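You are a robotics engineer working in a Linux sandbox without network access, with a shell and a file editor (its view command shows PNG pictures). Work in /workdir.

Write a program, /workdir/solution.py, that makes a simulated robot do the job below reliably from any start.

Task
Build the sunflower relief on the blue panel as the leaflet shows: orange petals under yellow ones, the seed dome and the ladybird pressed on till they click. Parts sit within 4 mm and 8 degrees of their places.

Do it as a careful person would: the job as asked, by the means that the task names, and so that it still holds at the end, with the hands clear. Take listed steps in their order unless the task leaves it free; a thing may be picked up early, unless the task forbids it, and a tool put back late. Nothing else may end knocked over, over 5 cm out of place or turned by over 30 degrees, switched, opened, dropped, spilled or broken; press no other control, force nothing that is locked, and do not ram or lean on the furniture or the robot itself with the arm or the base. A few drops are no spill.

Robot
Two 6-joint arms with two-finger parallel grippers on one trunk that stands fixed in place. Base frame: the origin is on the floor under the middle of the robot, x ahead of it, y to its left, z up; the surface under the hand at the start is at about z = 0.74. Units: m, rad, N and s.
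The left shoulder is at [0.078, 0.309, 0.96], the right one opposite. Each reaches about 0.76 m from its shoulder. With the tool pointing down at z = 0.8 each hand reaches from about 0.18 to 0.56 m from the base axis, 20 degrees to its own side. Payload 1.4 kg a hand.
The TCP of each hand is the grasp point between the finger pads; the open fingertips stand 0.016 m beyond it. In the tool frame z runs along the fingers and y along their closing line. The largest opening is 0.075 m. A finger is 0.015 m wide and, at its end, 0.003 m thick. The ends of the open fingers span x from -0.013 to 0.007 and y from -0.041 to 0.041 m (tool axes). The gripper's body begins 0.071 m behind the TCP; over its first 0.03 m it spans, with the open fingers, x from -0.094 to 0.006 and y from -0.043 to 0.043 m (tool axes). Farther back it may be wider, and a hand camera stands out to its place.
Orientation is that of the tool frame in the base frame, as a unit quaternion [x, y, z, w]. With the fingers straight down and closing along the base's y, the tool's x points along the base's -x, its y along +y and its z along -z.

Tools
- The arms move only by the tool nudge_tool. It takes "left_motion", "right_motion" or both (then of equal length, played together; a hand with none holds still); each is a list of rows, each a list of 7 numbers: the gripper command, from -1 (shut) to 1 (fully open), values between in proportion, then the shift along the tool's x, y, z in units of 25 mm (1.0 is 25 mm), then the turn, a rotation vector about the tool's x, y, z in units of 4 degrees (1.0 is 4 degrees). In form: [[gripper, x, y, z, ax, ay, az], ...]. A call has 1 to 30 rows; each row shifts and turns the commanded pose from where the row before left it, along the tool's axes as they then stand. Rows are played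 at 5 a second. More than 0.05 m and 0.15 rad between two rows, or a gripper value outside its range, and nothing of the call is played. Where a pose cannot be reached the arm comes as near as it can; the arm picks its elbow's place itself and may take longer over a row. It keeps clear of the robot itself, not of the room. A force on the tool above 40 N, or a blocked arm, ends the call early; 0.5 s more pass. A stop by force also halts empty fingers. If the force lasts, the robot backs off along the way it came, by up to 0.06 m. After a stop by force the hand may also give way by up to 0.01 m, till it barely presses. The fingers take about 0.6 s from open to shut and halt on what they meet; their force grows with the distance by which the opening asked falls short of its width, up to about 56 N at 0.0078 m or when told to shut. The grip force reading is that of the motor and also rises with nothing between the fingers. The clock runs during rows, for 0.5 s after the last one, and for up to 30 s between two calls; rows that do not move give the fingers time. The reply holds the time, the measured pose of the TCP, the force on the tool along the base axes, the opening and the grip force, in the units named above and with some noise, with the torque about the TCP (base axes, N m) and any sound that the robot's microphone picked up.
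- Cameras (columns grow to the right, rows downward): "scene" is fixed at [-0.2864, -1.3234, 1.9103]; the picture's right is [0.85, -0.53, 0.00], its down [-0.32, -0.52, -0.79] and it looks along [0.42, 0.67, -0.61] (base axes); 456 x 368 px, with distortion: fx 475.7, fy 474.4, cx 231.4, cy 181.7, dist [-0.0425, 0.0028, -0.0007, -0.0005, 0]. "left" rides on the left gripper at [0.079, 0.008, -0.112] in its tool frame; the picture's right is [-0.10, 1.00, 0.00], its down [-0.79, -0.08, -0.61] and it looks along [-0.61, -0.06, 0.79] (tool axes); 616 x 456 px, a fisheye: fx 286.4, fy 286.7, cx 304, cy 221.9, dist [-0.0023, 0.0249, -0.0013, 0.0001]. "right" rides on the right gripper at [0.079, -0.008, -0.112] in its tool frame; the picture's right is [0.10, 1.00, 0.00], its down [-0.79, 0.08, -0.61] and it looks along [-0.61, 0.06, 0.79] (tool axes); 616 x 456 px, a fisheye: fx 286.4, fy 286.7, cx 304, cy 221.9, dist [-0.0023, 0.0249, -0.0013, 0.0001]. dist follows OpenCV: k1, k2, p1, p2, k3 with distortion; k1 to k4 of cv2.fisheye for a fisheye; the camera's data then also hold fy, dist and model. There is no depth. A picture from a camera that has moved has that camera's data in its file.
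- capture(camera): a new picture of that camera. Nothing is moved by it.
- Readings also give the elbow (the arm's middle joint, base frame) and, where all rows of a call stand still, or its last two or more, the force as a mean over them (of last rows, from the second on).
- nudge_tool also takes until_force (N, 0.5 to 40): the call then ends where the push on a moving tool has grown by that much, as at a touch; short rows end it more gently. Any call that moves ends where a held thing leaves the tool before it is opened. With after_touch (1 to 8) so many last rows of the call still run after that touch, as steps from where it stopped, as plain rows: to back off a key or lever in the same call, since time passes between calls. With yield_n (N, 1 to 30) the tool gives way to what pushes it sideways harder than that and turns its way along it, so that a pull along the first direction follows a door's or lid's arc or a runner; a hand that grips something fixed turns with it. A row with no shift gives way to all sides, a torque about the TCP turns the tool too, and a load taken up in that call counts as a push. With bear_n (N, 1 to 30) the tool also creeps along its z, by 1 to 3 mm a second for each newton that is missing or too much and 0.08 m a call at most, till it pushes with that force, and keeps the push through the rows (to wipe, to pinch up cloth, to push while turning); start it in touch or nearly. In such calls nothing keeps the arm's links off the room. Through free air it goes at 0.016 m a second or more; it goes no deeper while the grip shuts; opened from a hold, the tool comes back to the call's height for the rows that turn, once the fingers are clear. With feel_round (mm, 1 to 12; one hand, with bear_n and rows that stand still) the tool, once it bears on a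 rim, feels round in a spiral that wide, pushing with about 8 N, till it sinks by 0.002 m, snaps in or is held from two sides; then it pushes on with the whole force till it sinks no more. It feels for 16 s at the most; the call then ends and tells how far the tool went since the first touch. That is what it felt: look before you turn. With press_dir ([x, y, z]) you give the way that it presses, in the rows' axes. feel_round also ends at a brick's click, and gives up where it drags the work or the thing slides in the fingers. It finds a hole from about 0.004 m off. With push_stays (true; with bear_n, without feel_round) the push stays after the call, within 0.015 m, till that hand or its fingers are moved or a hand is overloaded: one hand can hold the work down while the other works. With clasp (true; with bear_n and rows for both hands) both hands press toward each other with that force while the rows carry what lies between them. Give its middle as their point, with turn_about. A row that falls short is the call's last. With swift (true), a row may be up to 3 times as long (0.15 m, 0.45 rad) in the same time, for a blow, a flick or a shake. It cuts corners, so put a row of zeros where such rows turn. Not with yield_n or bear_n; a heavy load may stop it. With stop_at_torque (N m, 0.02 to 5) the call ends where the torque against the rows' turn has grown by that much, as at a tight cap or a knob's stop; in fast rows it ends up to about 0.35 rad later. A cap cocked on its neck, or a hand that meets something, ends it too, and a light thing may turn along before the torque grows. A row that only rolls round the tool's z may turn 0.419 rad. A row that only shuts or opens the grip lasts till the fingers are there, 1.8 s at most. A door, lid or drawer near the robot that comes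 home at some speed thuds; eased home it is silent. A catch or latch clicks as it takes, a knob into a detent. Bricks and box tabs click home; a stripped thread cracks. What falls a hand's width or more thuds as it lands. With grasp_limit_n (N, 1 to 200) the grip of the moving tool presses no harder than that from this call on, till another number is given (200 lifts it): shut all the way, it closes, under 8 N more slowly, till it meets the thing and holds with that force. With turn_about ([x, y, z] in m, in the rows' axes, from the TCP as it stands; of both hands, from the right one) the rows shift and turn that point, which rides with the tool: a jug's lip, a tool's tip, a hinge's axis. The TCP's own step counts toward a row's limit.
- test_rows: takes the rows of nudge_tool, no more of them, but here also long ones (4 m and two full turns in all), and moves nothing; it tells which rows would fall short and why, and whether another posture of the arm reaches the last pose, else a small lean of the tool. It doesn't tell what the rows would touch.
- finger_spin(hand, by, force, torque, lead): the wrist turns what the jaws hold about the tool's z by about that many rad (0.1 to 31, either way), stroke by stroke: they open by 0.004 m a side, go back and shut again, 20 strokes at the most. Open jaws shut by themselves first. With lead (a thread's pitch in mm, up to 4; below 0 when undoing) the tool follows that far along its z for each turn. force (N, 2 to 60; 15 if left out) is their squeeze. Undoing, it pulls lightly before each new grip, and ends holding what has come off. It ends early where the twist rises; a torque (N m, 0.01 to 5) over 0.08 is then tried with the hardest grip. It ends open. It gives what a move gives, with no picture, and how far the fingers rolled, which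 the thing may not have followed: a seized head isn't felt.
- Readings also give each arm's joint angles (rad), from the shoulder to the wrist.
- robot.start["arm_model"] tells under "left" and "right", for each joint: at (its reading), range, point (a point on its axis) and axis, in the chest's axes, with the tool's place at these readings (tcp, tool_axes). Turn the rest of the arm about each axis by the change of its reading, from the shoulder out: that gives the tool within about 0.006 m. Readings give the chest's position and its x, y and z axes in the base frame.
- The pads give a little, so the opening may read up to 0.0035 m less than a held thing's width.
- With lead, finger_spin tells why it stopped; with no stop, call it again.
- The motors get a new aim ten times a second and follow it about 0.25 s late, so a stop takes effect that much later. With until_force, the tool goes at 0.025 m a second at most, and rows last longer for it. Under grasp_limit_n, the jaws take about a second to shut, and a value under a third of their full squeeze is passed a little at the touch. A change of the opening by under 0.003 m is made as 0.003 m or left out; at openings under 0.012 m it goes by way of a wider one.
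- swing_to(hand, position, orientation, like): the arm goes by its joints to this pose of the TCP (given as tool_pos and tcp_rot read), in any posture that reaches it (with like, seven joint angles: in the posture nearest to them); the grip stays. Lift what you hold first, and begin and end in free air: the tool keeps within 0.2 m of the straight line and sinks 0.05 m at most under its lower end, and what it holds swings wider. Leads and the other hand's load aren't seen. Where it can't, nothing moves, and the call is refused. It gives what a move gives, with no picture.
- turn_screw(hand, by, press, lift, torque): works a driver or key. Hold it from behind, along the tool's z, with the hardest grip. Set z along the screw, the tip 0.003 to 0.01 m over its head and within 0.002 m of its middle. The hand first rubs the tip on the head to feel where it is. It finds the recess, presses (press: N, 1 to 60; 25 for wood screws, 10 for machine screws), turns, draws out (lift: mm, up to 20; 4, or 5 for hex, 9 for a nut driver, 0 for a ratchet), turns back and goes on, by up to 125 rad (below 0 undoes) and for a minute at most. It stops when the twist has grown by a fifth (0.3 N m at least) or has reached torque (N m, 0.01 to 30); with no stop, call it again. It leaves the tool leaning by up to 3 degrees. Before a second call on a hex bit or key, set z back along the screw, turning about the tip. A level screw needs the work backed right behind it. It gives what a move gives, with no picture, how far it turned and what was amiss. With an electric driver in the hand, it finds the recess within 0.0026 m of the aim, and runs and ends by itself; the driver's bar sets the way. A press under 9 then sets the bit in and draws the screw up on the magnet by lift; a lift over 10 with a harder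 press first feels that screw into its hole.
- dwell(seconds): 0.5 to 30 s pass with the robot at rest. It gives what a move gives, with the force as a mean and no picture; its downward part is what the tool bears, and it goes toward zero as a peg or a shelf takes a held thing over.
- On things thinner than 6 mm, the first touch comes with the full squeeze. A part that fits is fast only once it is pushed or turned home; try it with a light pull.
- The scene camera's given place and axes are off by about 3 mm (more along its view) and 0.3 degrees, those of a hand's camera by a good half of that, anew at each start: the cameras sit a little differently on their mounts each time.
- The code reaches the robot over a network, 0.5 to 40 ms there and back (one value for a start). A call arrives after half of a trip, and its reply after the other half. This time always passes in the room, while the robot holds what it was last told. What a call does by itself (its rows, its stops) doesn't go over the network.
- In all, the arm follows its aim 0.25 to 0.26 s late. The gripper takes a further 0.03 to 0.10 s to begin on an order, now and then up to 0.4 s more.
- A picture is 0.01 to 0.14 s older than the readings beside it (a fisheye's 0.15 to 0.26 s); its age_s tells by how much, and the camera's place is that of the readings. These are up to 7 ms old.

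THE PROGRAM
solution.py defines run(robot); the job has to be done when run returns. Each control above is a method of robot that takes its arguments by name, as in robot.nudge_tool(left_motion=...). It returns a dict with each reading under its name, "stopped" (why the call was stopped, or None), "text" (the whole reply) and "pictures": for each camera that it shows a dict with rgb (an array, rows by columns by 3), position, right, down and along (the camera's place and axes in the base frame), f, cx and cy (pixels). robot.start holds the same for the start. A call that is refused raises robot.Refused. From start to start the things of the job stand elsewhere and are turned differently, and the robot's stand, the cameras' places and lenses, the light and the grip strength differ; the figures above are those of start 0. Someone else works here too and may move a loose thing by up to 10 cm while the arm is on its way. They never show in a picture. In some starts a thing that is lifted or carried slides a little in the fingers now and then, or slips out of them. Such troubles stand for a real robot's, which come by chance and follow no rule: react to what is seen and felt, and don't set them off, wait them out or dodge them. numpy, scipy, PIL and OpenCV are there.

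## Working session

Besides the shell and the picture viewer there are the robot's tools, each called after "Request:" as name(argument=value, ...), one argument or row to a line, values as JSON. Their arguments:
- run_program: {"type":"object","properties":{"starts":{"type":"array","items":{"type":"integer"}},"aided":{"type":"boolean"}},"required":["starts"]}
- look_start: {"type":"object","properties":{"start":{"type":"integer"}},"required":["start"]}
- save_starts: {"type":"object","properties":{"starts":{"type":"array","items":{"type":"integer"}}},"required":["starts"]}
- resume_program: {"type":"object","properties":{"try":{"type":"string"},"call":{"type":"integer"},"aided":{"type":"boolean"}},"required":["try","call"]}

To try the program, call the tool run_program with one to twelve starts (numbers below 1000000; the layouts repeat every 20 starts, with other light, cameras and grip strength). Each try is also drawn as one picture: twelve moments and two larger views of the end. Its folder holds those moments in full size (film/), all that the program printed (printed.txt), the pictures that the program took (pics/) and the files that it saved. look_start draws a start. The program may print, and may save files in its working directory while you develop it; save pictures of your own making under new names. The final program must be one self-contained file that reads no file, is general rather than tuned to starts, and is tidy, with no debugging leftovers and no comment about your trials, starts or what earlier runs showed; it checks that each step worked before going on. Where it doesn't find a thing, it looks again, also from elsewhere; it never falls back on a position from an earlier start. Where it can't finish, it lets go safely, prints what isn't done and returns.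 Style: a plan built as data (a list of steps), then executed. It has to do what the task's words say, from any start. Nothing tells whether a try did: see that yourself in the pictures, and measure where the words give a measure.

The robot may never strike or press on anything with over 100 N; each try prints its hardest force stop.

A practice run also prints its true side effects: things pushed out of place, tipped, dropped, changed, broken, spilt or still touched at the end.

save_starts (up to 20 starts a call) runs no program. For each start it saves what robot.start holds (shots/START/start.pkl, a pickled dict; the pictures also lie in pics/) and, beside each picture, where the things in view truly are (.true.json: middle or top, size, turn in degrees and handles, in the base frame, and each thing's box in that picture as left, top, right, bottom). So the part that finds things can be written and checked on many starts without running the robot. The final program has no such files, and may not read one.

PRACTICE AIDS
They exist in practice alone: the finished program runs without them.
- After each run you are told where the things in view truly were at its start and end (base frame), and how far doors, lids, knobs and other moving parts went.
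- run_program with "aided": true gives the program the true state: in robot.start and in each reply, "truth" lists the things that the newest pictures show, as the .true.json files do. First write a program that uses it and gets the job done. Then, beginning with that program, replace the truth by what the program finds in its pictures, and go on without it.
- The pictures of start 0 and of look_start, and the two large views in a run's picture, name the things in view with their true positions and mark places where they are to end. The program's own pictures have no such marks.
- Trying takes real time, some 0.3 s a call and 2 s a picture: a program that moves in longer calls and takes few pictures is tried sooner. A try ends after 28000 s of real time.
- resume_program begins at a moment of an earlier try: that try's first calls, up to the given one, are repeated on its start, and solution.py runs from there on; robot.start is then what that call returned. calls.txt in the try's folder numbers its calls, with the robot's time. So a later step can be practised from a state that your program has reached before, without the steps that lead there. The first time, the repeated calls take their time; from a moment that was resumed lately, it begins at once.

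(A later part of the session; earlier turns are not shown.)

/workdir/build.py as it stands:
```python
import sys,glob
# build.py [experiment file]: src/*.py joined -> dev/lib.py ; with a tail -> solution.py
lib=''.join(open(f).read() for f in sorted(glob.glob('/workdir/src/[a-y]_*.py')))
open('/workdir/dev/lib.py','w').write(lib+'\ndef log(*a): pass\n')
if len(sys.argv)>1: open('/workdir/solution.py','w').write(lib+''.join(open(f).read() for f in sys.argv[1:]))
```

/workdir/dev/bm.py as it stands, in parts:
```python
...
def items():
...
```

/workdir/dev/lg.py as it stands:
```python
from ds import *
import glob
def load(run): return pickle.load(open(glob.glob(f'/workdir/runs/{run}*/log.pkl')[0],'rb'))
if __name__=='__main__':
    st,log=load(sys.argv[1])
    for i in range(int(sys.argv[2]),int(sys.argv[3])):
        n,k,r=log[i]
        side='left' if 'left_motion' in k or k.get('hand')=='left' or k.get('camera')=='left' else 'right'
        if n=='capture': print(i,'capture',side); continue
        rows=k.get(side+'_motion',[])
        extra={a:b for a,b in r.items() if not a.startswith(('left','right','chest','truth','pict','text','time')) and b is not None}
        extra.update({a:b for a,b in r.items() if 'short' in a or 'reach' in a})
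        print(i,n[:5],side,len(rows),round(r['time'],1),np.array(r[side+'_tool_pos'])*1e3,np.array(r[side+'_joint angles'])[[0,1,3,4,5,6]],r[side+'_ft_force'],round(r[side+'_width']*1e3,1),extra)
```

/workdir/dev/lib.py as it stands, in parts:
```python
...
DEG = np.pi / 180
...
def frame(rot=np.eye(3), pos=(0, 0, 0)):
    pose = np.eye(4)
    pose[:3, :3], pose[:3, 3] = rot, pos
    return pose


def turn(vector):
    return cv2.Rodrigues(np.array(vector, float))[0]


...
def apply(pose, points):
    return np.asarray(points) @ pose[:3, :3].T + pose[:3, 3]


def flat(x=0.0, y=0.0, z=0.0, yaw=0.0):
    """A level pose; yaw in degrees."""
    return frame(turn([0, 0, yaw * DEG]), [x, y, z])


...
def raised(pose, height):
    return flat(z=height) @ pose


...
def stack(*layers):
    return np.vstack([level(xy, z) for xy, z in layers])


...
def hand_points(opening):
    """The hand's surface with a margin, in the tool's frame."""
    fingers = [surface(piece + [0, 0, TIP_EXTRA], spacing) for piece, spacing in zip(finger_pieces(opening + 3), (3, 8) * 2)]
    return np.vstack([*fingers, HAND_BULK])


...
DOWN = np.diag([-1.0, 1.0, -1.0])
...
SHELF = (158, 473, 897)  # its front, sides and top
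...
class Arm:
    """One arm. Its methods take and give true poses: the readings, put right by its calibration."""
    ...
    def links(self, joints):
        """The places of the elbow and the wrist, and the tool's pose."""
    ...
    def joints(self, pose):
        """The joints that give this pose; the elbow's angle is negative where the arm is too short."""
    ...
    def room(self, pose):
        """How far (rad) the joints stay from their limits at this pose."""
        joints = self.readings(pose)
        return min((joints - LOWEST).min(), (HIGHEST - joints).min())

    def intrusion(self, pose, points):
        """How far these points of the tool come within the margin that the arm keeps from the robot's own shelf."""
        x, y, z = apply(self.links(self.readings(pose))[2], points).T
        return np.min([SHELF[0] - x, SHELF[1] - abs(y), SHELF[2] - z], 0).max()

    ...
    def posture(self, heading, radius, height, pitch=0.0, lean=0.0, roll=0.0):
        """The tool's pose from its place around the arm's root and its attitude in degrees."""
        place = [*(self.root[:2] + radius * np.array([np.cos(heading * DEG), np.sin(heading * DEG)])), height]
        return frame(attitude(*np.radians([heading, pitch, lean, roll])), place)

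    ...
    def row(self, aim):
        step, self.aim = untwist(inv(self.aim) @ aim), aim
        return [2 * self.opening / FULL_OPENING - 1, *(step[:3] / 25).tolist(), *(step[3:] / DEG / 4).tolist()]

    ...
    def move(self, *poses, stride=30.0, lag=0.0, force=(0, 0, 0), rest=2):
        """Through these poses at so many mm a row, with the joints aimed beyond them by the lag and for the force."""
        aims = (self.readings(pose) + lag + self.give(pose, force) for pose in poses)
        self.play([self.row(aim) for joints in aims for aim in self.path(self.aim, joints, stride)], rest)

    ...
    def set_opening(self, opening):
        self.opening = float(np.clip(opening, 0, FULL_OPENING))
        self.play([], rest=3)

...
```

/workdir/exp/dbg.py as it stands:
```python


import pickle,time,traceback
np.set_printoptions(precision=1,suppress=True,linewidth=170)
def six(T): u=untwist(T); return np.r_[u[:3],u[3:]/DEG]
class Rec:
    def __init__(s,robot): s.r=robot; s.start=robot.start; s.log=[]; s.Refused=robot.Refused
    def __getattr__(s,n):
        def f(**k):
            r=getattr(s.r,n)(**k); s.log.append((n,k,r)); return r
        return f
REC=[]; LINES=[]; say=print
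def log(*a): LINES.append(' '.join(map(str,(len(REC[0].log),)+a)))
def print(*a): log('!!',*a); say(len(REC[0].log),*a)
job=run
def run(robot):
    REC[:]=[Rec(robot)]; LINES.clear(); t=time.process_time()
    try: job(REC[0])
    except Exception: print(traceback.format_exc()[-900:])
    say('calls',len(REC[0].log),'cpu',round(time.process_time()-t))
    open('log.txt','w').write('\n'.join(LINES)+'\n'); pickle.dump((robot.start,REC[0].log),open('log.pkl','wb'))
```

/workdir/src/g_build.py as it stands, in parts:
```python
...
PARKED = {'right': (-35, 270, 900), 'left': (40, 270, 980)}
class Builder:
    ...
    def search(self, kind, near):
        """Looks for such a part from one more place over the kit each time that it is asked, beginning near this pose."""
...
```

```bash
cd /workdir/dev && python - <<'E'
from lg import *
import re
for run in ('020_start16','020_start8'):
    st,log=load(run)
    for i,(n,k,r) in enumerate(log):
        if 'out of reach' in r['text']:
            side='left' if 'left_motion' in k else 'right'
            print(run[4:],i,side,len(k[side+'_motion']),np.array(r[side+'_tool_pos'])*1e3,np.array(r[side+'_joint angles'])[[0,1,3,4,5,6]],[l[:230] for l in r['text'].split('\n') if 'out of reach' in l])
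E
```

```text
start16 88 right 30 [ 206.9 -346.5  852.1] [-0.3  -0.18  2.51  0.8   1.68  0.4 ] ["right hand out of reach, approached as far as the arm can: row 13 (row 13: the arm would meet the robot's body; short by 0.009 m and 0.07 rad)"]
start16 94 right 21 [ 206.4 -347.   854.8] [-0.3  -0.18  2.5   0.81  1.68  0.4 ] ["right hand out of reach, approached as far as the arm can: row 2 (row 2: the arm would meet the robot's body; short by 0.009 m and 0.07 rad)"]
start16 100 right 20 [ 206.3 -347.7  858.2] [-0.3  -0.19  2.49  0.83  1.68  0.38] ["right hand out of reach, approached as far as the arm can: row 2 (row 2: the arm would meet the robot's body; short by 0.008 m and 0.07 rad)"]
start16 106 right 19 [ 206.3 -348.2  860.3] [-0.3  -0.19  2.49  0.83  1.68  0.38] ["right hand out of reach, approached as far as the arm can: row 2 (row 2: the arm would meet the robot's body; short by 0.01 m and 0.052 rad)"]
start16 150 left 8 [ 206.3 -189.9  809.3] [ 1.2   0.7   1.69  0.1   1.25 -0.32] ["left hand out of reach, approached as far as the arm can: row 4 (row 4: the arm would meet the robot's body; short by 0.004 m and 0.0 rad)"]
start16 173 left 8 [ 205.  -188.2  806.5] [ 1.2   0.7   1.7   0.1   1.23 -0.34] ["left hand out of reach, approached as far as the arm can: row 4 (row 4: the arm would meet the robot's body; short by 0.004 m and 0.0 rad)"]
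start16 197 left 5 [ 204.8 -191.6  797.6] [ 1.2   0.73  1.7   0.06  1.23 -0.33] ["left hand out of reach, approached as far as the arm can: row 1 (row 1: the arm would meet the robot's body; short by 0.003 m and 0.017 rad)"]
start16 221 left 6 [ 204.5 -192.4  793.3] [ 1.2   0.74  1.69  0.06  1.22 -0.34] ["left hand out of reach, approached as far as the arm can: row 4 (row 4: the arm would meet the robot's body; short by 0.003 m and 0.0 rad)"]
start16 244 left 8 [ 205.3 -192.1  804. ] [ 1.23  0.79  1.48  0.37  1.31 -0.36] ["left hand out of reach, approached as far as the arm can: row 5 (row 5: the arm would meet the robot's body; short by 0.003 m and 0.0 rad)"]
start16 266 left 8 [ 204.7 -191.9  800.1] [ 1.25  0.93  1.2   0.68  1.38 -0.36] ["left hand out of reach, approached as far as the arm can: row 5 (row 5: the arm would meet the robot's body; short by 0.003 m and 0.0 rad)"]
start16 288 left 8 [ 205.1 -192.   800.8] [ 1.23  0.8   1.48  0.36  1.31 -0.35] ["left hand out of reach, approached as far as the arm can: row 6 (row 6: the arm would meet the robot's body; short by 0.003 m and 0.0 rad)"]
start16 310 left 8 [ 206.  -192.3  804.4] [ 1.25  0.93  1.17  0.7   1.39 -0.35] ["left hand out of reach, approached as far as the arm can: row 4 (row 4: the arm would meet the robot's body; short by 0.005 m and 0.017 rad)"]
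start16 334 left 6 [ 206.  -192.8  801.4] [ 1.21  0.73  1.68  0.09  1.25 -0.33] ["left hand out of reach, approached as far as the arm can: row 1 (row 1: the arm would meet the robot's body; short by 0.004 m and 0.0 rad)"]
start16 357 left 8 [ 205.4 -193.7  806.4] [ 1.28  1.15  0.73  1.08  1.48 -0.35] ["left hand out of reach, approached as far as the arm can: row 4 (row 4: the arm would meet the robot's body; short by 0.004 m and 0.017 rad)"]
start16 384 left 5 [ 206.7 -191.2  794.5] [ 1.2   0.73  1.73  0.02  1.24 -0.33] ["left hand out of reach, approached as far as the arm can: row 3 (row 3: the arm would meet the robot's body; short by 0.004 m and 0.0 rad)"]
start16 419 left 3 [ 209.2 -193.   781.2] [ 1.21  0.85  1.47  0.33  1.27 -0.35] ["left hand out of reach, approached as far as the arm can: row 1, 3 (row 1: the arm would meet the robot's body; short by 0.0 m and 0.0 rad)"]
start16 435 left 3 [ 207.5 -196.9  784.4] [ 1.23  0.85  1.46  0.33  1.31 -0.34] ["left hand out of reach, approached as far as the arm can: row 1, 2, 3 (row 1: the arm would meet the robot's body; short by 0.0 m and 0.0 rad)"]
start16 451 left 3 [ 205.7 -193.6  777.6] [ 1.23  0.86  1.46  0.34  1.3  -0.35] ["left hand out of reach, approached as far as the arm can: row 1, 3 (row 1: the arm would meet the robot's body; short by 0.0 m and 0.0 rad)"]
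start16 867 right 25 [220.1  29.2 821.6] [ 1.15  0.59  1.69  0.79  1.57 -0.23] ["right hand out of reach, approached as far as the arm can: row 22 (row 22: the arm would meet the robot's body; short by 0.012 m and 0.0 rad)"]
start16 873 right 9 [221.8  29.4 817.7] [ 1.16  0.76  1.46  1.03  1.61 -0.22] ["right hand out of reach, approached as far as the arm can: row 6 (row 6: the arm would meet the robot's body; short by 0.015 m and 0.0 rad)"]
start16 879 right 13 [223.5  31.9 821.5] [ 1.12  0.47  1.88  0.56  1.53 -0.25] ["right hand out of reach, approached as far as the arm can: row 10 (row 10: the arm would meet the robot's body; short by 0.015 m and 0.0 rad)"]
start16 885 right 17 [222.6  33.9 813.8] [ 1.18  0.96  1.17  1.28  1.65 -0.19] ["right hand out of reach, approached as far as the arm can: row 14 (row 14: the arm would meet the robot's body; short by 0.015 m and 0.0 rad)"]
start16 891 right 13 [224.6  33.6 814.7] [ 1.15  0.63  1.66  0.79  1.58 -0.23] ["right hand out of reach, approached as far as the arm can: row 10 (row 10: the arm would meet the robot's body; short by 0.011 m and 0.0 rad)"]
start8 340 right 26 [229.2  56.2 815.1] [ 1.12  0.49  1.89  0.43  1.49 -0.27] ["right hand out of reach, approached as far as the arm can: row 23 (row 23: the arm would meet the robot's body; short by 0.01 m and 0.0 rad)"]
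start8 347 right 9 [227.   53.6 818.3] [ 1.1   0.38  2.09  0.18  1.43 -0.28] ["right hand out of reach, approached as far as the arm can: row 6 (row 6: the arm would meet the robot's body; short by 0.02 m and 0.0 rad)"]
start8 398 right 26 [227.7  62.2 813.9] [ 1.15  0.63  1.65  0.69  1.54 -0.26] ["right hand out of reach, approached as far as the arm can: row 23 (row 23: the arm would meet the robot's body; short by 0.008 m and 0.0 rad)"]
start8 405 right 6 [228.1  63.9 813.3] [ 1.16  0.64  1.64  0.69  1.54 -0.26] ["right hand out of reach, approached as far as the arm can: row 3 (row 3: the arm would meet the robot's body; short by 0.006 m and 0.0 rad)"]
start8 412 right 17 [227.3  58.3 820.5] [ 1.09  0.34  2.18  0.05  1.39 -0.27] ["right hand out of reach, approached as far as the arm can: row 13 (row 13: the arm would meet the robot's body; short by 0.014 m and 0.0 rad)"]
start8 419 right 8 [229.7  58.3 818.4] [ 1.1   0.39  2.08  0.18  1.42 -0.28] ["right hand out of reach, approached as far as the arm can: row 5 (row 5: the arm would meet the robot's body; short by 0.014 m and 0.0 rad)"]
start8 426 right 9 [229.   60.  815.7] [ 1.13  0.5   1.88  0.43  1.48 -0.28] ["right hand out of reach, approached as far as the arm can: row 6 (row 6: the arm would meet the robot's body; short by 0.009 m and 0.0 rad)"]
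start8 433 right 13 [228.5  64.6 800.9] [ 1.17  0.81  1.4   0.92  1.59 -0.26] ["right hand out of reach, approached as far as the arm can: row 11 (row 11: the arm would meet the robot's body; short by 0.015 m and 0.0 rad)"]
```

```bash
cd /workdir && ls exp; grep -l test_rows exp/* ; cd dev; python - <<'E'
from lg import *
st,log=load('020_start16')
for i in (88,150,419): print(log[i][2]['text'][:900]); print({k:v for k,v in log[i][2].items() if k not in('text','truth','pictures') and not k.startswith(('left_','right_'))})
print(st.keys())
E
python - <<'E'
import cv2
im=cv2.imread('/workdir/start0/pics/000_scene.png'); print(im.shape)
im=cv2.imread('/workdir/runs/020_start16/film/'+sorted(__import__('os').listdir('/workdir/runs/020_start16/film'))[0]); print(im.shape)
im=cv2.resize(im,None,fx=2.4,fy=2.4,interpolation=cv2.INTER_CUBIC); cv2.imwrite('/workdir/v/a.png',(255*(im/255)**.55).astype('uint8'))
E
```

```text
dbg.py
e1.py
e2.py
e3.py
e4.py
e5.py
e6.py
e7.py
e8.py
rec.py
exp/e4.py
time: 147.0
left_tool_pos: [0.2643, 0.4735, 0.9803]
left_tcp_rot: [-0.342, 0.94, 0.0, -0.002]
left_ft_force: [-0.1, -0.1, -0.8]
left_torque: [-0.01, 0.02, -0.01]
left_width: 0.075
left_grasp_force: 0.1
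left_joint angles: [-0.702, 0.155, 0.0, 1.658, 1.332, 1.573, -0.005]
left_elbow: [0.1059, 0.339, 1.2209]
right_tool_pos: [0.2069, -0.3465, 0.8521]
right_tcp_rot: [0.344, 0.938, -0.055, 0.009]
right_ft_force: [-0.5, 0.3, 0.0]
right_torque: [-0.01, -0.06, -0.01]
right_width: 0.0498
right_grasp_force: 0.1
right_joint angles: [-0.298, -0.178, 0.0, 2.512, 0.796, 1.681, 0.401]
right_elbow: [0.0351, -0.2921, 1.2201]
right hand out of reach, approached as far as the arm can: row 13 (row 13: the arm would meet the robot's body; short by 0.009 m and 0.07 rad)
right joints allow a turn about the tool's z of: [1.745, 0.0]
chest position: [-0.0, -0.0001, 0.96]
chest axes: [[1.0, 0.0, 0.0], [0.0, 1.0, 0
{'stopped': None, 'time': 147.0, 'right hand out of reach, approached as far as the arm can': "row 13 (row 13: the arm would meet the robot's body; short by 0.009 m and 0.07 rad)", "right joints allow a turn about the tool's z of": [1.745, 0.0], 'chest position': [-0.0, -0.0001, 0.96], 'chest axes': [[1.0, 0.0, 0.0], [0.0, 1.0, 0.0], [0.0, 0.0, 1.0]]}
time: 297.8
left_tool_pos: [0.2063, -0.1899, 0.8093]
left_tcp_rot: [0.683, 0.642, -0.271, 0.218]
left_ft_force: [0.4, 0.2, 0.1]
left_torque: [0.04, -0.01, -0.04]
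left_width: 0.0406
left_grasp_force: 51.1
left_joint angles: [1.204, 0.702, 0.0, 1.693, 0.103, 1.25, -0.321]
left_elbow: [0.128, 0.1221, 1.162]
left hand out of reach, approached as far as the arm can: row 4 (row 4: the arm would meet the robot's body; short by 0.004 m and 0.0 rad)
right_tool_pos: [0.3, -0.4595, 0.8977]
right_tcp_rot: [0.309, 0.95, -0.013, 0.031]
right_ft_force: [1.4, -0.3, -0.2]
right_torque: [0.03, -0.05, 0.0]
right_width: 0.0748
right_grasp_force: 0.0
right_joint angles: [-0.588, 0.215, 0.0, 1.909, 0.953, 1.58, 0.042]
right_elbow: [0.1228, -0.3419, 1.218]
left joints allow a turn about the tool's z of: [0.0, 0.0]
chest position: [-0.0, -0.0001, 0.96]
chest axes: [[1.0, 0.0, 0.0], [0.0, 1.0, 0.0], [0.0, 0.0, 1
{'stopped': None, 'time': 297.8, 'left hand out of reach, approached as far as the arm can': "row 4 (row 4: the arm would meet the robot's body; short by 0.004 m and 0.0 rad)", "left joints allow a turn about the tool's z of": [0.0, 0.0], 'chest position': [-0.0, -0.0001, 0.96], 'chest axes': [[1.0, 0.0, 0.0], [0.0, 1.0, 0.0], [0.0, 0.0, 1.0]]}
time: 727.6
left_tool_pos: [0.2092, -0.193, 0.7812]
left_tcp_rot: [0.702, 0.655, -0.23, 0.159]
left_ft_force: [-4.1, 7.7, 6.9]
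left_mean force: [-1.24, 4.34, 7.05]
left_torque: [-0.1, 0.04, -0.02]
left_width: 0.0406
left_grasp_force: 51.1
left_joint angles: [1.211, 0.852, 0.0, 1.471, 0.326, 1.274, -0.354]
left_elbow: [0.1369, 0.0949, 1.1341]
left hand out of reach, approached as far as the arm can: row 1, 3 (row 1: the arm would meet the robot's body; short by 0.0 m and 0.0 rad)
right_tool_pos: [0.2991, -0.4592, 0.8989]
right_tcp_rot: [0.309, 0.95, -0.013, 0.032]
right_ft_force: [1.0, 0.3, -0.4]
right_mean force: [0.02, 0.03, -0.03]
right_torque: [0.01, 0.01, -0.04]
right_width: 0.0748
right_grasp_force: 0.1
right_joint angles: [-0.59, 0.209, 0.0, 1.911, 0.955, 1.578, 0.04]
right_elbow: [0.1219, -0.3409, 1.2181]
left joints allow a turn about the tool's z of: [0.0, -0.524]
the left tool 
{'stopped': None, 'time': 727.6, 'left hand out of reach, approached as far as the arm can': "row 1, 3 (row 1: the arm would meet the robot's body; short by 0.0 m and 0.0 rad)", "left joints allow a turn about the tool's z of": [0.0, -0.524], 'the left tool went since the first touch': [0.0006, -0.0006, -0.0009], 'chest position': [-0.0001, 0.0, 0.96], 'chest axes': [[1.0, 0.0, 0.0001], [0.0, 1.0, -0.0001], [-0.0001, 0.0001, 1.0]]}
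dict_keys(['stopped', 'text', 'time', 'left_tool_pos', 'left_tcp_rot', 'left_ft_force', 'left_torque', 'left_width', 'left_grasp_force', 'left_joint angles', 'left_elbow', 'right_tool_pos', 'right_tcp_rot', 'right_ft_force', 'right_torque', 'right_width', 'right_grasp_force', 'right_joint angles', 'right_elbow', 'chest position', 'chest axes', 'truth', 'pictures', 'arm_model'])
(368, 456, 3)
(400, 640, 3)
```

View /workdir/v/a.png

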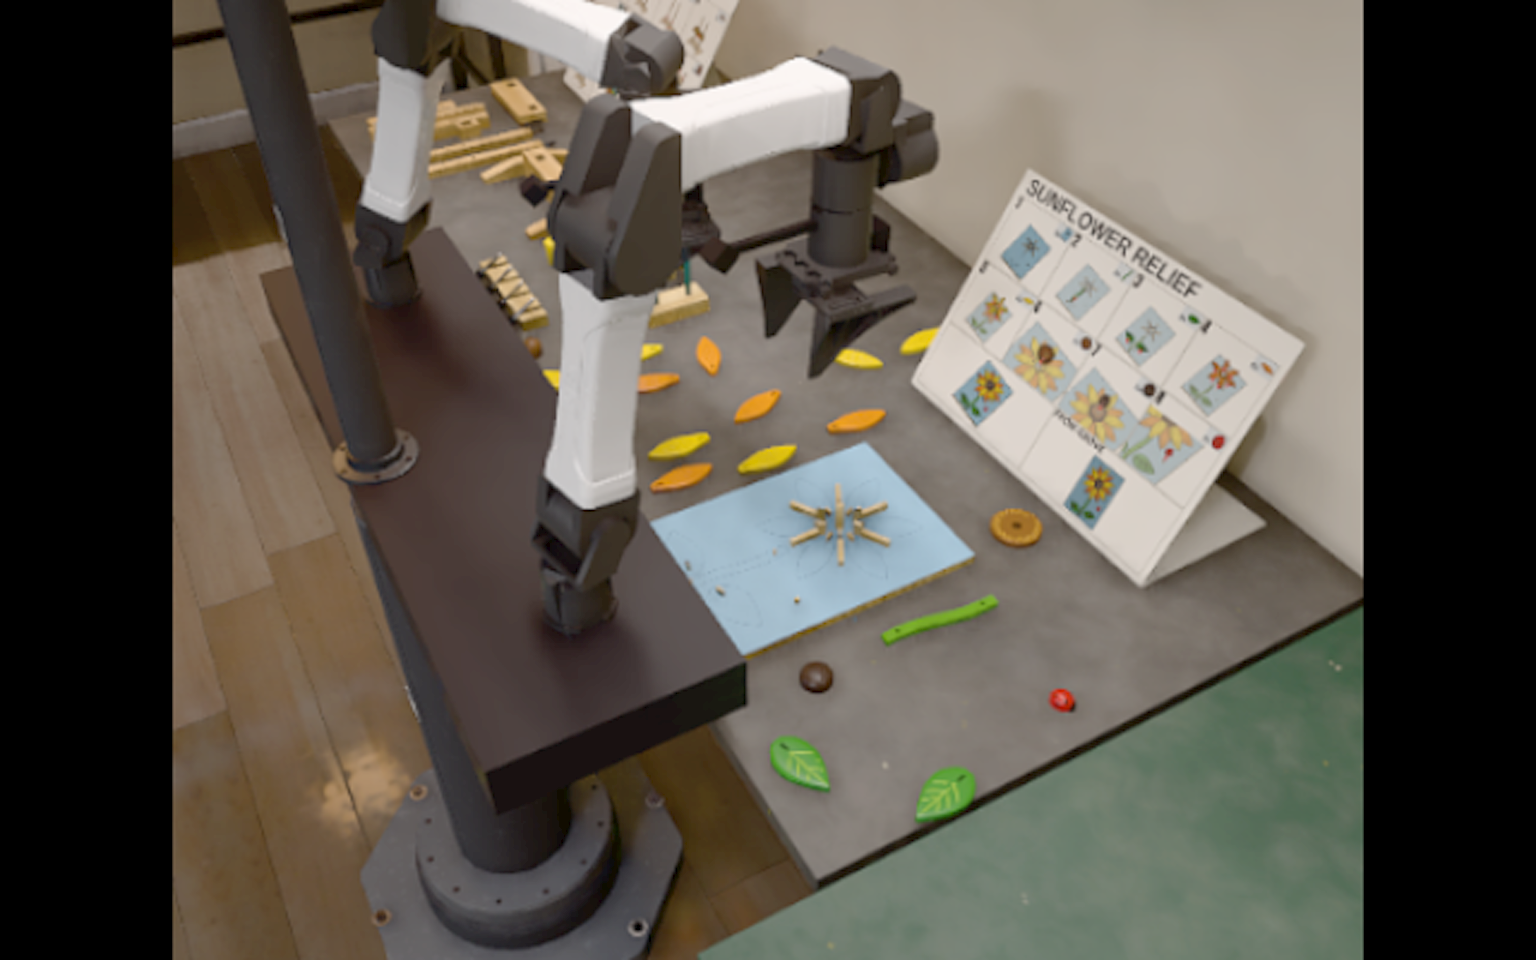

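```bash
cd /workdir && grep -n -B8 -A8 test_rows exp/e4.py | head -70; cat > exp/e9.py <<'E'

def job(robot):
    rng=np.random.default_rng(int(robot.start['right_tool_pos'][0]*1e4)); out=[]
    arms=[Arm(robot,s) for s in ('right','left')]
    while len(out)<450:
        arm=arms[rng.random()<.25]; sg=1 if arm.side=='right' else -1
        y=rng.uniform(-560,150)*sg; z=rng.choice([rng.uniform(745,830),rng.uniform(745,930)],p=[.7,.3])
        rot=turn([0,0,rng.uniform(-np.pi,np.pi)])@turn([0,-rng.uniform(-35,45)*DEG,0])@turn([rng.choice([0,rng.uniform(-15,15)])*DEG,0,0])@DOWN
        xs=np.arange(330,125,-9.); P=[frame(rot,[x,y,z]) for x in xs]
        P=P[:next((i for i,p in enumerate(P) if arm.room(p)<.03),len(P))]
        if len(P)<12 or arm.intrusion(P[-1],hand_points(75))<-10: continue
        arm.aim=arm.read; pre=[arm.links(arm.joints(arm.read)*(1-s)+s*arm.joints(raised(P[0],60)))[2] for s in (.25,.5,.75,1)]
        rows=[arm.row(p) for p in pre+P]
        try: r=robot.r.test_rows(**{arm.side+'_motion':rows})
        except robot.Refused as e: say(e); continue
        out.append((arm.side,P,r['text']))
    pickle.dump(out,open('sweep.pkl','wb'))
    for o in out[:4]: say(o[2][:700])
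E
python build.py exp/dbg.py exp/e9.py
```

```text
10-        R.move(R.posture(0,280,860)); aim=R.aim; said=set()
11-        for z in (756,800):
12-          for yaw in (0,-90):
13-            for y in (-520,-440,-360,-250,0):
14-                out=[]
15-                for x in range(110,280,20):
16-                    T=frame(turn([0,0,yaw*DEG])@DOWN,[x,y,z]); R.aim=aim
17-                    if R.room(T)<0: out.append('J'); continue
18:                    r=robot.test_rows(right_motion=[R.row(T)]); f=r.get('right hand would fall short'); out.append('x' if f else '.')
19-                    if f and len(said)<4 and str(f)[:60] not in said: said.add(str(f)[:60]); print(r['text'][:400])
20-                print(z,yaw,y,''.join(out))
21-def run(robot):
22-    robot=Rec(robot)
23-    try: job(robot)
24-    except Exception: print(traceback.format_exc())
25-    robot.save()
```

Request:
run_program(
  starts=[16,8],
  aided=true,
)

```text
start 16: the program ran to its end; ended at 7 s after 450 calls; force stops 0; side effects: none; picture: runs/021_start16/film.png
truly, at the start (base frame, m): blue relief panel middle [0.334, -0.234, 0.763], turned -90.0 degrees; orange petal middle [0.271, -0.068, 0.745], turned 1.0 degrees; orange petal middle [0.412, 0.007, 0.745], turned -162.0 degrees; orange petal middle [0.314, 0.117, 0.745], turned 168.0 degrees; orange petal middle [0.227, 0.055, 0.745], turned 8.0 degrees; orange petal middle [0.505, -0.078, 0.744], turned -5.0 degrees; orange petal middle [0.408, 0.134, 0.744], turned 73.0 degrees; yellow petal middle [0.292, -0.016, 0.745], turned 179.0 degrees; yellow petal middle [0.322, 0.184, 0.744], turned 173.0 degrees; yellow petal middle [0.57, 0.035, 0.744], turned -52.0 degrees; yellow petal middle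 [0.213, 0.181, 0.744], turned -50.0 degrees; yellow petal middle [0.375, -0.088, 0.744], turned 3.0 degrees; yellow petal middle [0.673, 0.024, 0.744], turned -170.0 degrees; green leaf middle [0.192, -0.484, 0.744], turned -77.0 degrees; green leaf middle [0.286, -0.575, 0.744], turned -166.0 degrees; flower stem middle [0.407, -0.397, 0.744], turned -95.0 degrees
truly, at the end (base frame, m): blue relief panel middle [0.334, -0.234, 0.763], turned -90.0 degrees; orange petal middle [0.271, -0.068, 0.745], turned 1.0 degrees; orange petal middle [0.412, 0.007, 0.745], turned -162.0 degrees; orange petal middle [0.314, 0.117, 0.745], turned 168.0 degrees; orange petal middle [0.227, 0.055, 0.745], turned 8.0 degrees; orange petal middle [0.505, -0.078, 0.744], turned -5.0 degrees; orange petal middle [0.408, 0.134, 0.744], turned 73.0 degrees; yellow petal middle [0.292, -0.016, 0.745], turned 179.0 degrees; yellow petal middle [0.322, 0.184, 0.744], turned 173.0 degrees; yellow petal middle [0.57, 0.035, 0.744], turned -52.0 degrees; yellow petal middle [0.213, 0.181, 0.744], turned -50.0 degrees; yellow petal middle [0.375, -0.088, 0.744], turned 3.0 degrees; yellow petal middle [0.673, 0.024, 0.744], turned -170.0 degrees; green leaf middle [0.192, -0.484, 0.744], turned -77.0 degrees; green leaf middle [0.286, -0.575, 0.744], turned -166.0 degrees; flower stem middle [0.407, -0.397, 0.744], turned -95.0 degrees
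left hand would fall short: row 12, 13, 14, 15, 16, 17, 18, 19, 20, 21, 22, 23, 24, 25, 26, 27 (row 12: the arm would meet the robot's body; short by 0.004 m and 0.0 rad; no clear posture reaches the last pose from here)
right hand would fall short: row 2, 3, 4, 5, 6, 7, 8, 9, 10, 11, 12, 13, 14, 15, 16, 17, 18, 19, 20, 21, 22, 23, 24, 25, 26, 27 (row 2: the arm would meet the other arm; short by 0.02 m and 0.14 rad; no clear posture reaches the last pose from here)
right hand would fall short: row 22, 23, 24, 25, 26, 27 (row 22: the arm would meet the robot's body; short by 0.009 m and 0.0 rad; no clear posture reaches the last pose from here)
right hand would fall short: row 9, 10, 11, 12, 13, 14, 15, 16, 17, 18, 19, 20, 21 (row 9: the arm would meet the robot's body; short by 0.008 m and 0.0 rad; no clear posture reaches the last pose from here; it does with the tool turned by [-0.314, 0.384, -0.175] rad about the base axes)
calls 0 cpu 2

start 8: the program ran to its end; ended at 15 s after 450 calls; force stops 0; side effects: none; picture: runs/021_start8/film.png
truly, at the start (base frame, m): blue relief panel middle [0.364, -0.119, 0.763], turned -91.0 degrees; orange petal middle [0.222, 0.032, 0.745], turned 2.0 degrees; orange petal middle [0.594, 0.108, 0.744], turned 168.0 degrees; orange petal middle [0.256, 0.275, 0.744], turned -21.0 degrees; orange petal middle [0.233, 0.205, 0.745], turned 11.0 degrees; orange petal middle [0.464, 0.111, 0.744], turned -3.0 degrees; orange petal middle [0.628, 0.186, 0.744], turned -161.0 degrees; yellow petal middle [0.215, 0.13, 0.745], turned 170.0 degrees; yellow petal middle [0.313, 0.136, 0.744], turned -83.0 degrees; yellow petal middle [0.349, 0.025, 0.745], turned -1.0 degrees; yellow petal middle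 [0.423, 0.285, 0.744], turned -157.0 degrees; yellow petal middle [0.525, 0.027, 0.745], turned 3.0 degrees; yellow petal middle [0.501, 0.202, 0.745], turned -163.0 degrees; green leaf middle [0.498, -0.372, 0.744], turned 92.0 degrees; green leaf middle [0.334, -0.45, 0.744], turned -18.0 degrees; flower stem middle [0.265, -0.315, 0.744], turned 153.0 degrees
truly, at the end (base frame, m): blue relief panel middle [0.364, -0.119, 0.763], turned -91.0 degrees; orange petal middle [0.222, 0.032, 0.745], turned 2.0 degrees; orange petal middle [0.594, 0.108, 0.744], turned 168.0 degrees; orange petal middle [0.256, 0.275, 0.744], turned -21.0 degrees; orange petal middle [0.233, 0.205, 0.745], turned 11.0 degrees; orange petal middle [0.464, 0.111, 0.744], turned -3.0 degrees; orange petal middle [0.628, 0.186, 0.744], turned -161.0 degrees; yellow petal middle [0.215, 0.13, 0.745], turned 170.0 degrees; yellow petal middle [0.313, 0.136, 0.744], turned -83.0 degrees; yellow petal middle [0.349, 0.025, 0.745], turned -1.0 degrees; yellow petal middle [0.423, 0.285, 0.744], turned -157.0 degrees; yellow petal middle [0.525, 0.027, 0.745], turned 3.0 degrees; yellow petal middle [0.501, 0.202, 0.745], turned -163.0 degrees; green leaf middle [0.498, -0.372, 0.744], turned 92.0 degrees; green leaf middle [0.334, -0.45, 0.744], turned -18.0 degrees; flower stem middle [0.265, -0.315, 0.744], turned 153.0 degrees
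right hand would fall short: row 24, 25, 26, 27 (row 24: the arm would meet the robot's body; short by 0.01 m and 0.0 rad; no clear posture reaches the last pose from here)
right hand would fall short: row 4, 5, 6, 7, 8, 9, 10, 11, 12, 13, 14, 15, 16, 17, 18, 19, 20, 21, 22, 23, 24, 25, 26, 27 (row 4: the arm would meet the other arm; short by 0.004 m and 0.0 rad; another posture of the arm reaches the last pose)
left hand would fall short: row 19, 20, 21, 22, 23, 24, 25, 26, 27 (row 19: the arm would meet the robot's body; short by 0.006 m and 0.0 rad; no clear posture reaches the last pose from here)
right hand would fall short: row 3, 4, 5, 6, 7, 8, 9, 10, 11, 12, 13, 14, 15, 16, 17, 18, 19, 20, 21, 22, 23, 24, 25, 26, 27 (row 3: the arm would meet the other arm; short by 0.064 m and 0.541 rad; no clear posture reaches the last pose from here)
calls 0 cpu 2
```

```bash
cd /workdir/dev && cat > sw.py <<'E'
from ds import *
import re,glob
from scipy.optimize import least_squares
D=[];F=[]
for f in glob.glob('../runs/021*/sweep.pkl'):
    for side,P,t in pickle.load(open(f,'rb')):
        m=re.search(r'\(row (\d+): ([^;]*); short by ([\d.]+) m and ([\d.]+) rad',t)
        if not m: F.append((side,P[-1])); continue
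        i=int(m[1])-5
        if 'body' not in m[2] or i<1 or float(m[4])>0.02: continue
        p=P[i].copy(); p[0,3]+=min(9,float(m[3])*1e3); D.append((side,p))
T=np.array([p for s,p in D]); FT=np.array([p for s,p in F])
if __name__=='__main__':
    print(len(D),len(F))
    def intr(p,pts):
        x,y,z=apply(p,pts).T; d=np.min([SHELF[0]-x,SHELF[1]-abs(y),SHELF[2]-z],0); return d.max(),pts[d.argmax()]
    r=[intr(p,hand_points(75)) for p in T]; e=np.array([a for a,b in r]); print(np.percentile(e,[1,5,25,50,75,95,99]))
    w=np.array([b for a,b in r]); cam=w[:,0]>40
    print('cam',cam.sum(),np.percentile(e[cam],[1,5,25,50,75,95,99])); print('rest',np.percentile(e[~cam],[1,5,25,50,75,95,99]))
    print('free',np.percentile([intr(p,hand_points(75))[0] for p in FT],[50,75,95,99,100]))
E
python sw.py
```

```text
603 80
[-18.4   -9.08  -3.9    5.99  16.09  36.31  47.86]
cam 238 [-18.67  -1.32   9.2   15.25  25.87  44.47  51.47]
rest [-17.5  -10.2   -5.74  -1.78   7.87  21.6   28.3 ]
free [10.76 26.19 43.04 50.27 50.41]
```

```bash
cd /workdir/dev && cat > sw2.py <<'E'
from sw import *
sg=np.array([1 if s=='right' else -1 for s,p in D]); sgF=np.array([1 if s=='right' else -1 for s,p in F])
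def gap(par,T,sg):
    box=par[:4]; S=par[4:].reshape(-1,4); C=np.vstack([S[:,:3],S[2:,:3]*[1,-1,1]]); R=np.r_[S[:,3],S[2:,3]]
    C=np.broadcast_to(C,(len(T),)+C.shape).copy(); C[:,:2,1]*=sg[:,None]
    p=np.einsum('nij,nkj->nki',T[:,:3,:3],C)+T[:,None,:3,3]
    d=np.stack([p[...,0]-box[0],abs(p[...,1])-box[1],np.maximum(p[...,2]-box[2],box[3]-p[...,2])],-1)
    g=np.linalg.norm(d.clip(0),axis=-1)+d.max(-1).clip(None,0)-R
    return g.min(1),g.argmin(1)
best=None; rng=np.random.default_rng(int(sys.argv[1])); K=int(sys.argv[2])
for it in range(25):
    S=[[90,-8,-120,35],[40,0,-125,20]]+[[rng.uniform(-90,10),rng.uniform(0,40),rng.uniform(-170,-30),rng.uniform(20,45)] for _ in range(K)]
    p0=np.r_[140,455,880,830,np.ravel(S)]
    if best is not None and it%2: p0=best.x+rng.normal(0,4,len(p0)); j=4+4*rng.integers(1,K+2); p0[j:j+4]=S[-1]
    r=least_squares(lambda q:np.r_[gap(q,T,sg)[0],gap(q,FT,sgF)[0].clip(None,0),(q-p0)*.01],p0,loss='soft_l1',f_scale=1.5,max_nfev=60)
    if best is None or r.cost<best.cost: best=r
g,a=gap(best.x,T,sg); print(best.cost,best.x[:4]); print(np.c_[best.x[4:].reshape(-1,4),np.bincount(np.where(a>=K+2,a-K,a),minlength=K+2)]); print(np.percentile(g,[0,1,5,25,50,75,95,99,100]))
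E
export OMP_NUM_THREADS=1 OPENBLAS_NUM_THREADS=1; (python sw2.py 0 5 > /tmp/o1 & python sw2.py 1 9 > /tmp/o2; wait); cat /tmp/o1 /tmp/o2
```

```text
1820.466257260115 [149.98 425.38 855.96 795.1 ]
[[  85.5    -8.85 -124.62   28.62  111.  ]
 [  39.19    0.04 -126.36   16.86    0.  ]
 [ -10.06   25.74    8.79   36.77  100.  ]
 [ -40.99   20.85  -61.09   57.35   60.  ]
 [  -1.3    51.69  -52.38   26.76  240.  ]
 [ -88.86   56.09  -62.35   22.15   92.  ]
 [ -64.65    6.13  -38.71   15.64    0.  ]]
[-20.69  -7.36  -4.11  -1.2    0.06   1.27   6.77  26.17  78.53]
1752.5183222902717 [150.18 425.54 856.44 793.54]
[[  85.18   -8.86 -124.99   28.5   111.  ]
 [ -14.98   18.42 -152.99   35.93    0.  ]
 [ -90.26   31.14 -105.34   12.65    3.  ]
 [ -89.51   57.41  -61.75   20.47   86.  ]
 [ -55.58    0.21 -105.49   29.65    0.  ]
 [ -40.77   24.83  -90.48   23.02    0.  ]
 [ -19.43   26.44 -148.55   31.89    2.  ]
 [ -10.84   26.62    9.71   36.27  104.  ]
 [ -50.02   41.84  -56.96   36.65   52.  ]
 [   4.7    11.43  -69.09   17.88    3.  ]
 [  -1.16   51.83  -52.19   26.34  242.  ]]
[-21.88  -7.54  -3.91  -1.16   0.01   1.32   5.55  26.12  78.64]
```

```bash
cd /workdir && cat > exp/e9.py <<'E'

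def job(robot):
    import re
    rng=np.random.default_rng(int(robot.start['right_tool_pos'][0]*1e4)); out=[]
    arms=[Arm(robot,s) for s in ('right','left')]
    for arm in arms: arm.move(arm.posture(*PARKED[arm.side]))
    def test(arm,P):
        aim=arm.aim; pre=[arm.links(arm.joints(aim)*(1-s)+s*arm.joints(raised(flat(40)@P[0],60)))[2] for s in (.25,.5,.75,1)]
        rows=[arm.row(p) for p in pre+P]; arm.aim=aim
        t=robot.r.test_rows(**{arm.side+'_motion':rows})['text']
        m=re.search(r'\(row (\d+): ([^;]*);',t)
        return (int(m[1])-5,m[2]) if m else (None,'')
    for opening in (75,40,0):
      for arm in arms: arm.set_opening(opening)
      n=len(out)
      while len(out)<n+260:
        arm=arms[rng.random()<.25]; sg=1 if arm.side=='right' else -1
        y=rng.choice([rng.uniform(-560,-400),rng.uniform(-400,150)])*sg; z=rng.choice([rng.uniform(745,830),rng.uniform(745,900)],p=[.7,.3])
        rot=turn([0,0,rng.uniform(-np.pi,np.pi)])@turn([0,-rng.uniform(-35,45)*DEG,0])@turn([rng.choice([0,rng.uniform(-15,15)])*DEG,0,0])@DOWN
        xs=np.arange(330,125,-9.); P=[frame(rot,[x,y,z]) for x in xs]
        P=P[:next((i for i,p in enumerate(P) if arm.room(p)<.03),len(P))]
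        if len(P)<12 or arm.intrusion(P[-1],hand_points(75))<-10: continue
        i,why=test(arm,P)
        if i is None: out.append((arm.side,opening,P[-1],'free')); continue
        if i<1: continue
        Q=[flat(-d)@P[i-1] for d in np.arange(0,10.1,.5)]; j,why=test(arm,Q)
        if j is not None and j>0: out.append((arm.side,opening,Q[j],why))
    pickle.dump(out,open('sweep.pkl','wb'))
E
python build.py exp/dbg.py exp/e9.py
```

```text
(no output)
```

Request:
run_program(
  starts=[16],
  aided=true,
)

```text
start 16: the program ran to its end; ended at 37 s after 1562 calls; force stops 0; side effects: none; picture: runs/022_start16/film.png
truly, at the start (base frame, m): blue relief panel middle [0.334, -0.234, 0.763], turned -90.0 degrees; orange petal middle [0.271, -0.068, 0.745], turned 1.0 degrees; orange petal middle [0.412, 0.007, 0.745], turned -162.0 degrees; orange petal middle [0.314, 0.117, 0.745], turned 168.0 degrees; orange petal middle [0.227, 0.055, 0.745], turned 8.0 degrees; orange petal middle [0.505, -0.078, 0.744], turned -5.0 degrees; orange petal middle [0.408, 0.134, 0.744], turned 73.0 degrees; yellow petal middle [0.292, -0.016, 0.745], turned 179.0 degrees; yellow petal middle [0.322, 0.184, 0.744], turned 173.0 degrees; yellow petal middle [0.57, 0.035, 0.744], turned -52.0 degrees; yellow petal middle [0.213, 0.181, 0.744], turned -50.0 degrees; yellow petal middle [0.375, -0.088, 0.744], turned 3.0 degrees; yellow petal middle [0.673, 0.024, 0.744], turned -170.0 degrees; green leaf middle [0.192, -0.484, 0.744], turned -77.0 degrees; green leaf middle [0.286, -0.575, 0.744], turned -166.0 degrees; flower stem middle [0.407, -0.397, 0.744], turned -95.0 degrees
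truly, at the end (base frame, m): blue relief panel middle [0.334, -0.234, 0.763], turned -90.0 degrees; orange petal middle [0.271, -0.068, 0.745], turned 1.0 degrees; orange petal middle [0.412, 0.007, 0.745], turned -162.0 degrees; orange petal middle [0.314, 0.117, 0.745], turned 168.0 degrees; orange petal middle [0.227, 0.055, 0.745], turned 8.0 degrees; orange petal middle [0.505, -0.078, 0.744], turned -5.0 degrees; orange petal middle [0.408, 0.134, 0.744], turned 73.0 degrees; yellow petal middle [0.292, -0.016, 0.745], turned 179.0 degrees; yellow petal middle [0.322, 0.184, 0.744], turned 173.0 degrees; yellow petal middle [0.57, 0.035, 0.744], turned -52.0 degrees; yellow petal middle [0.213, 0.181, 0.744], turned -50.0 degrees; yellow petal middle [0.375, -0.088, 0.744], turned 3.0 degrees; yellow petal middle [0.673, 0.024, 0.744], turned -170.0 degrees; green leaf middle [0.192, -0.484, 0.744], turned -77.0 degrees; green leaf middle [0.286, -0.575, 0.744], turned -166.0 degrees; flower stem middle [0.407, -0.397, 0.744], turned -95.0 degrees
calls 8 cpu 7
```

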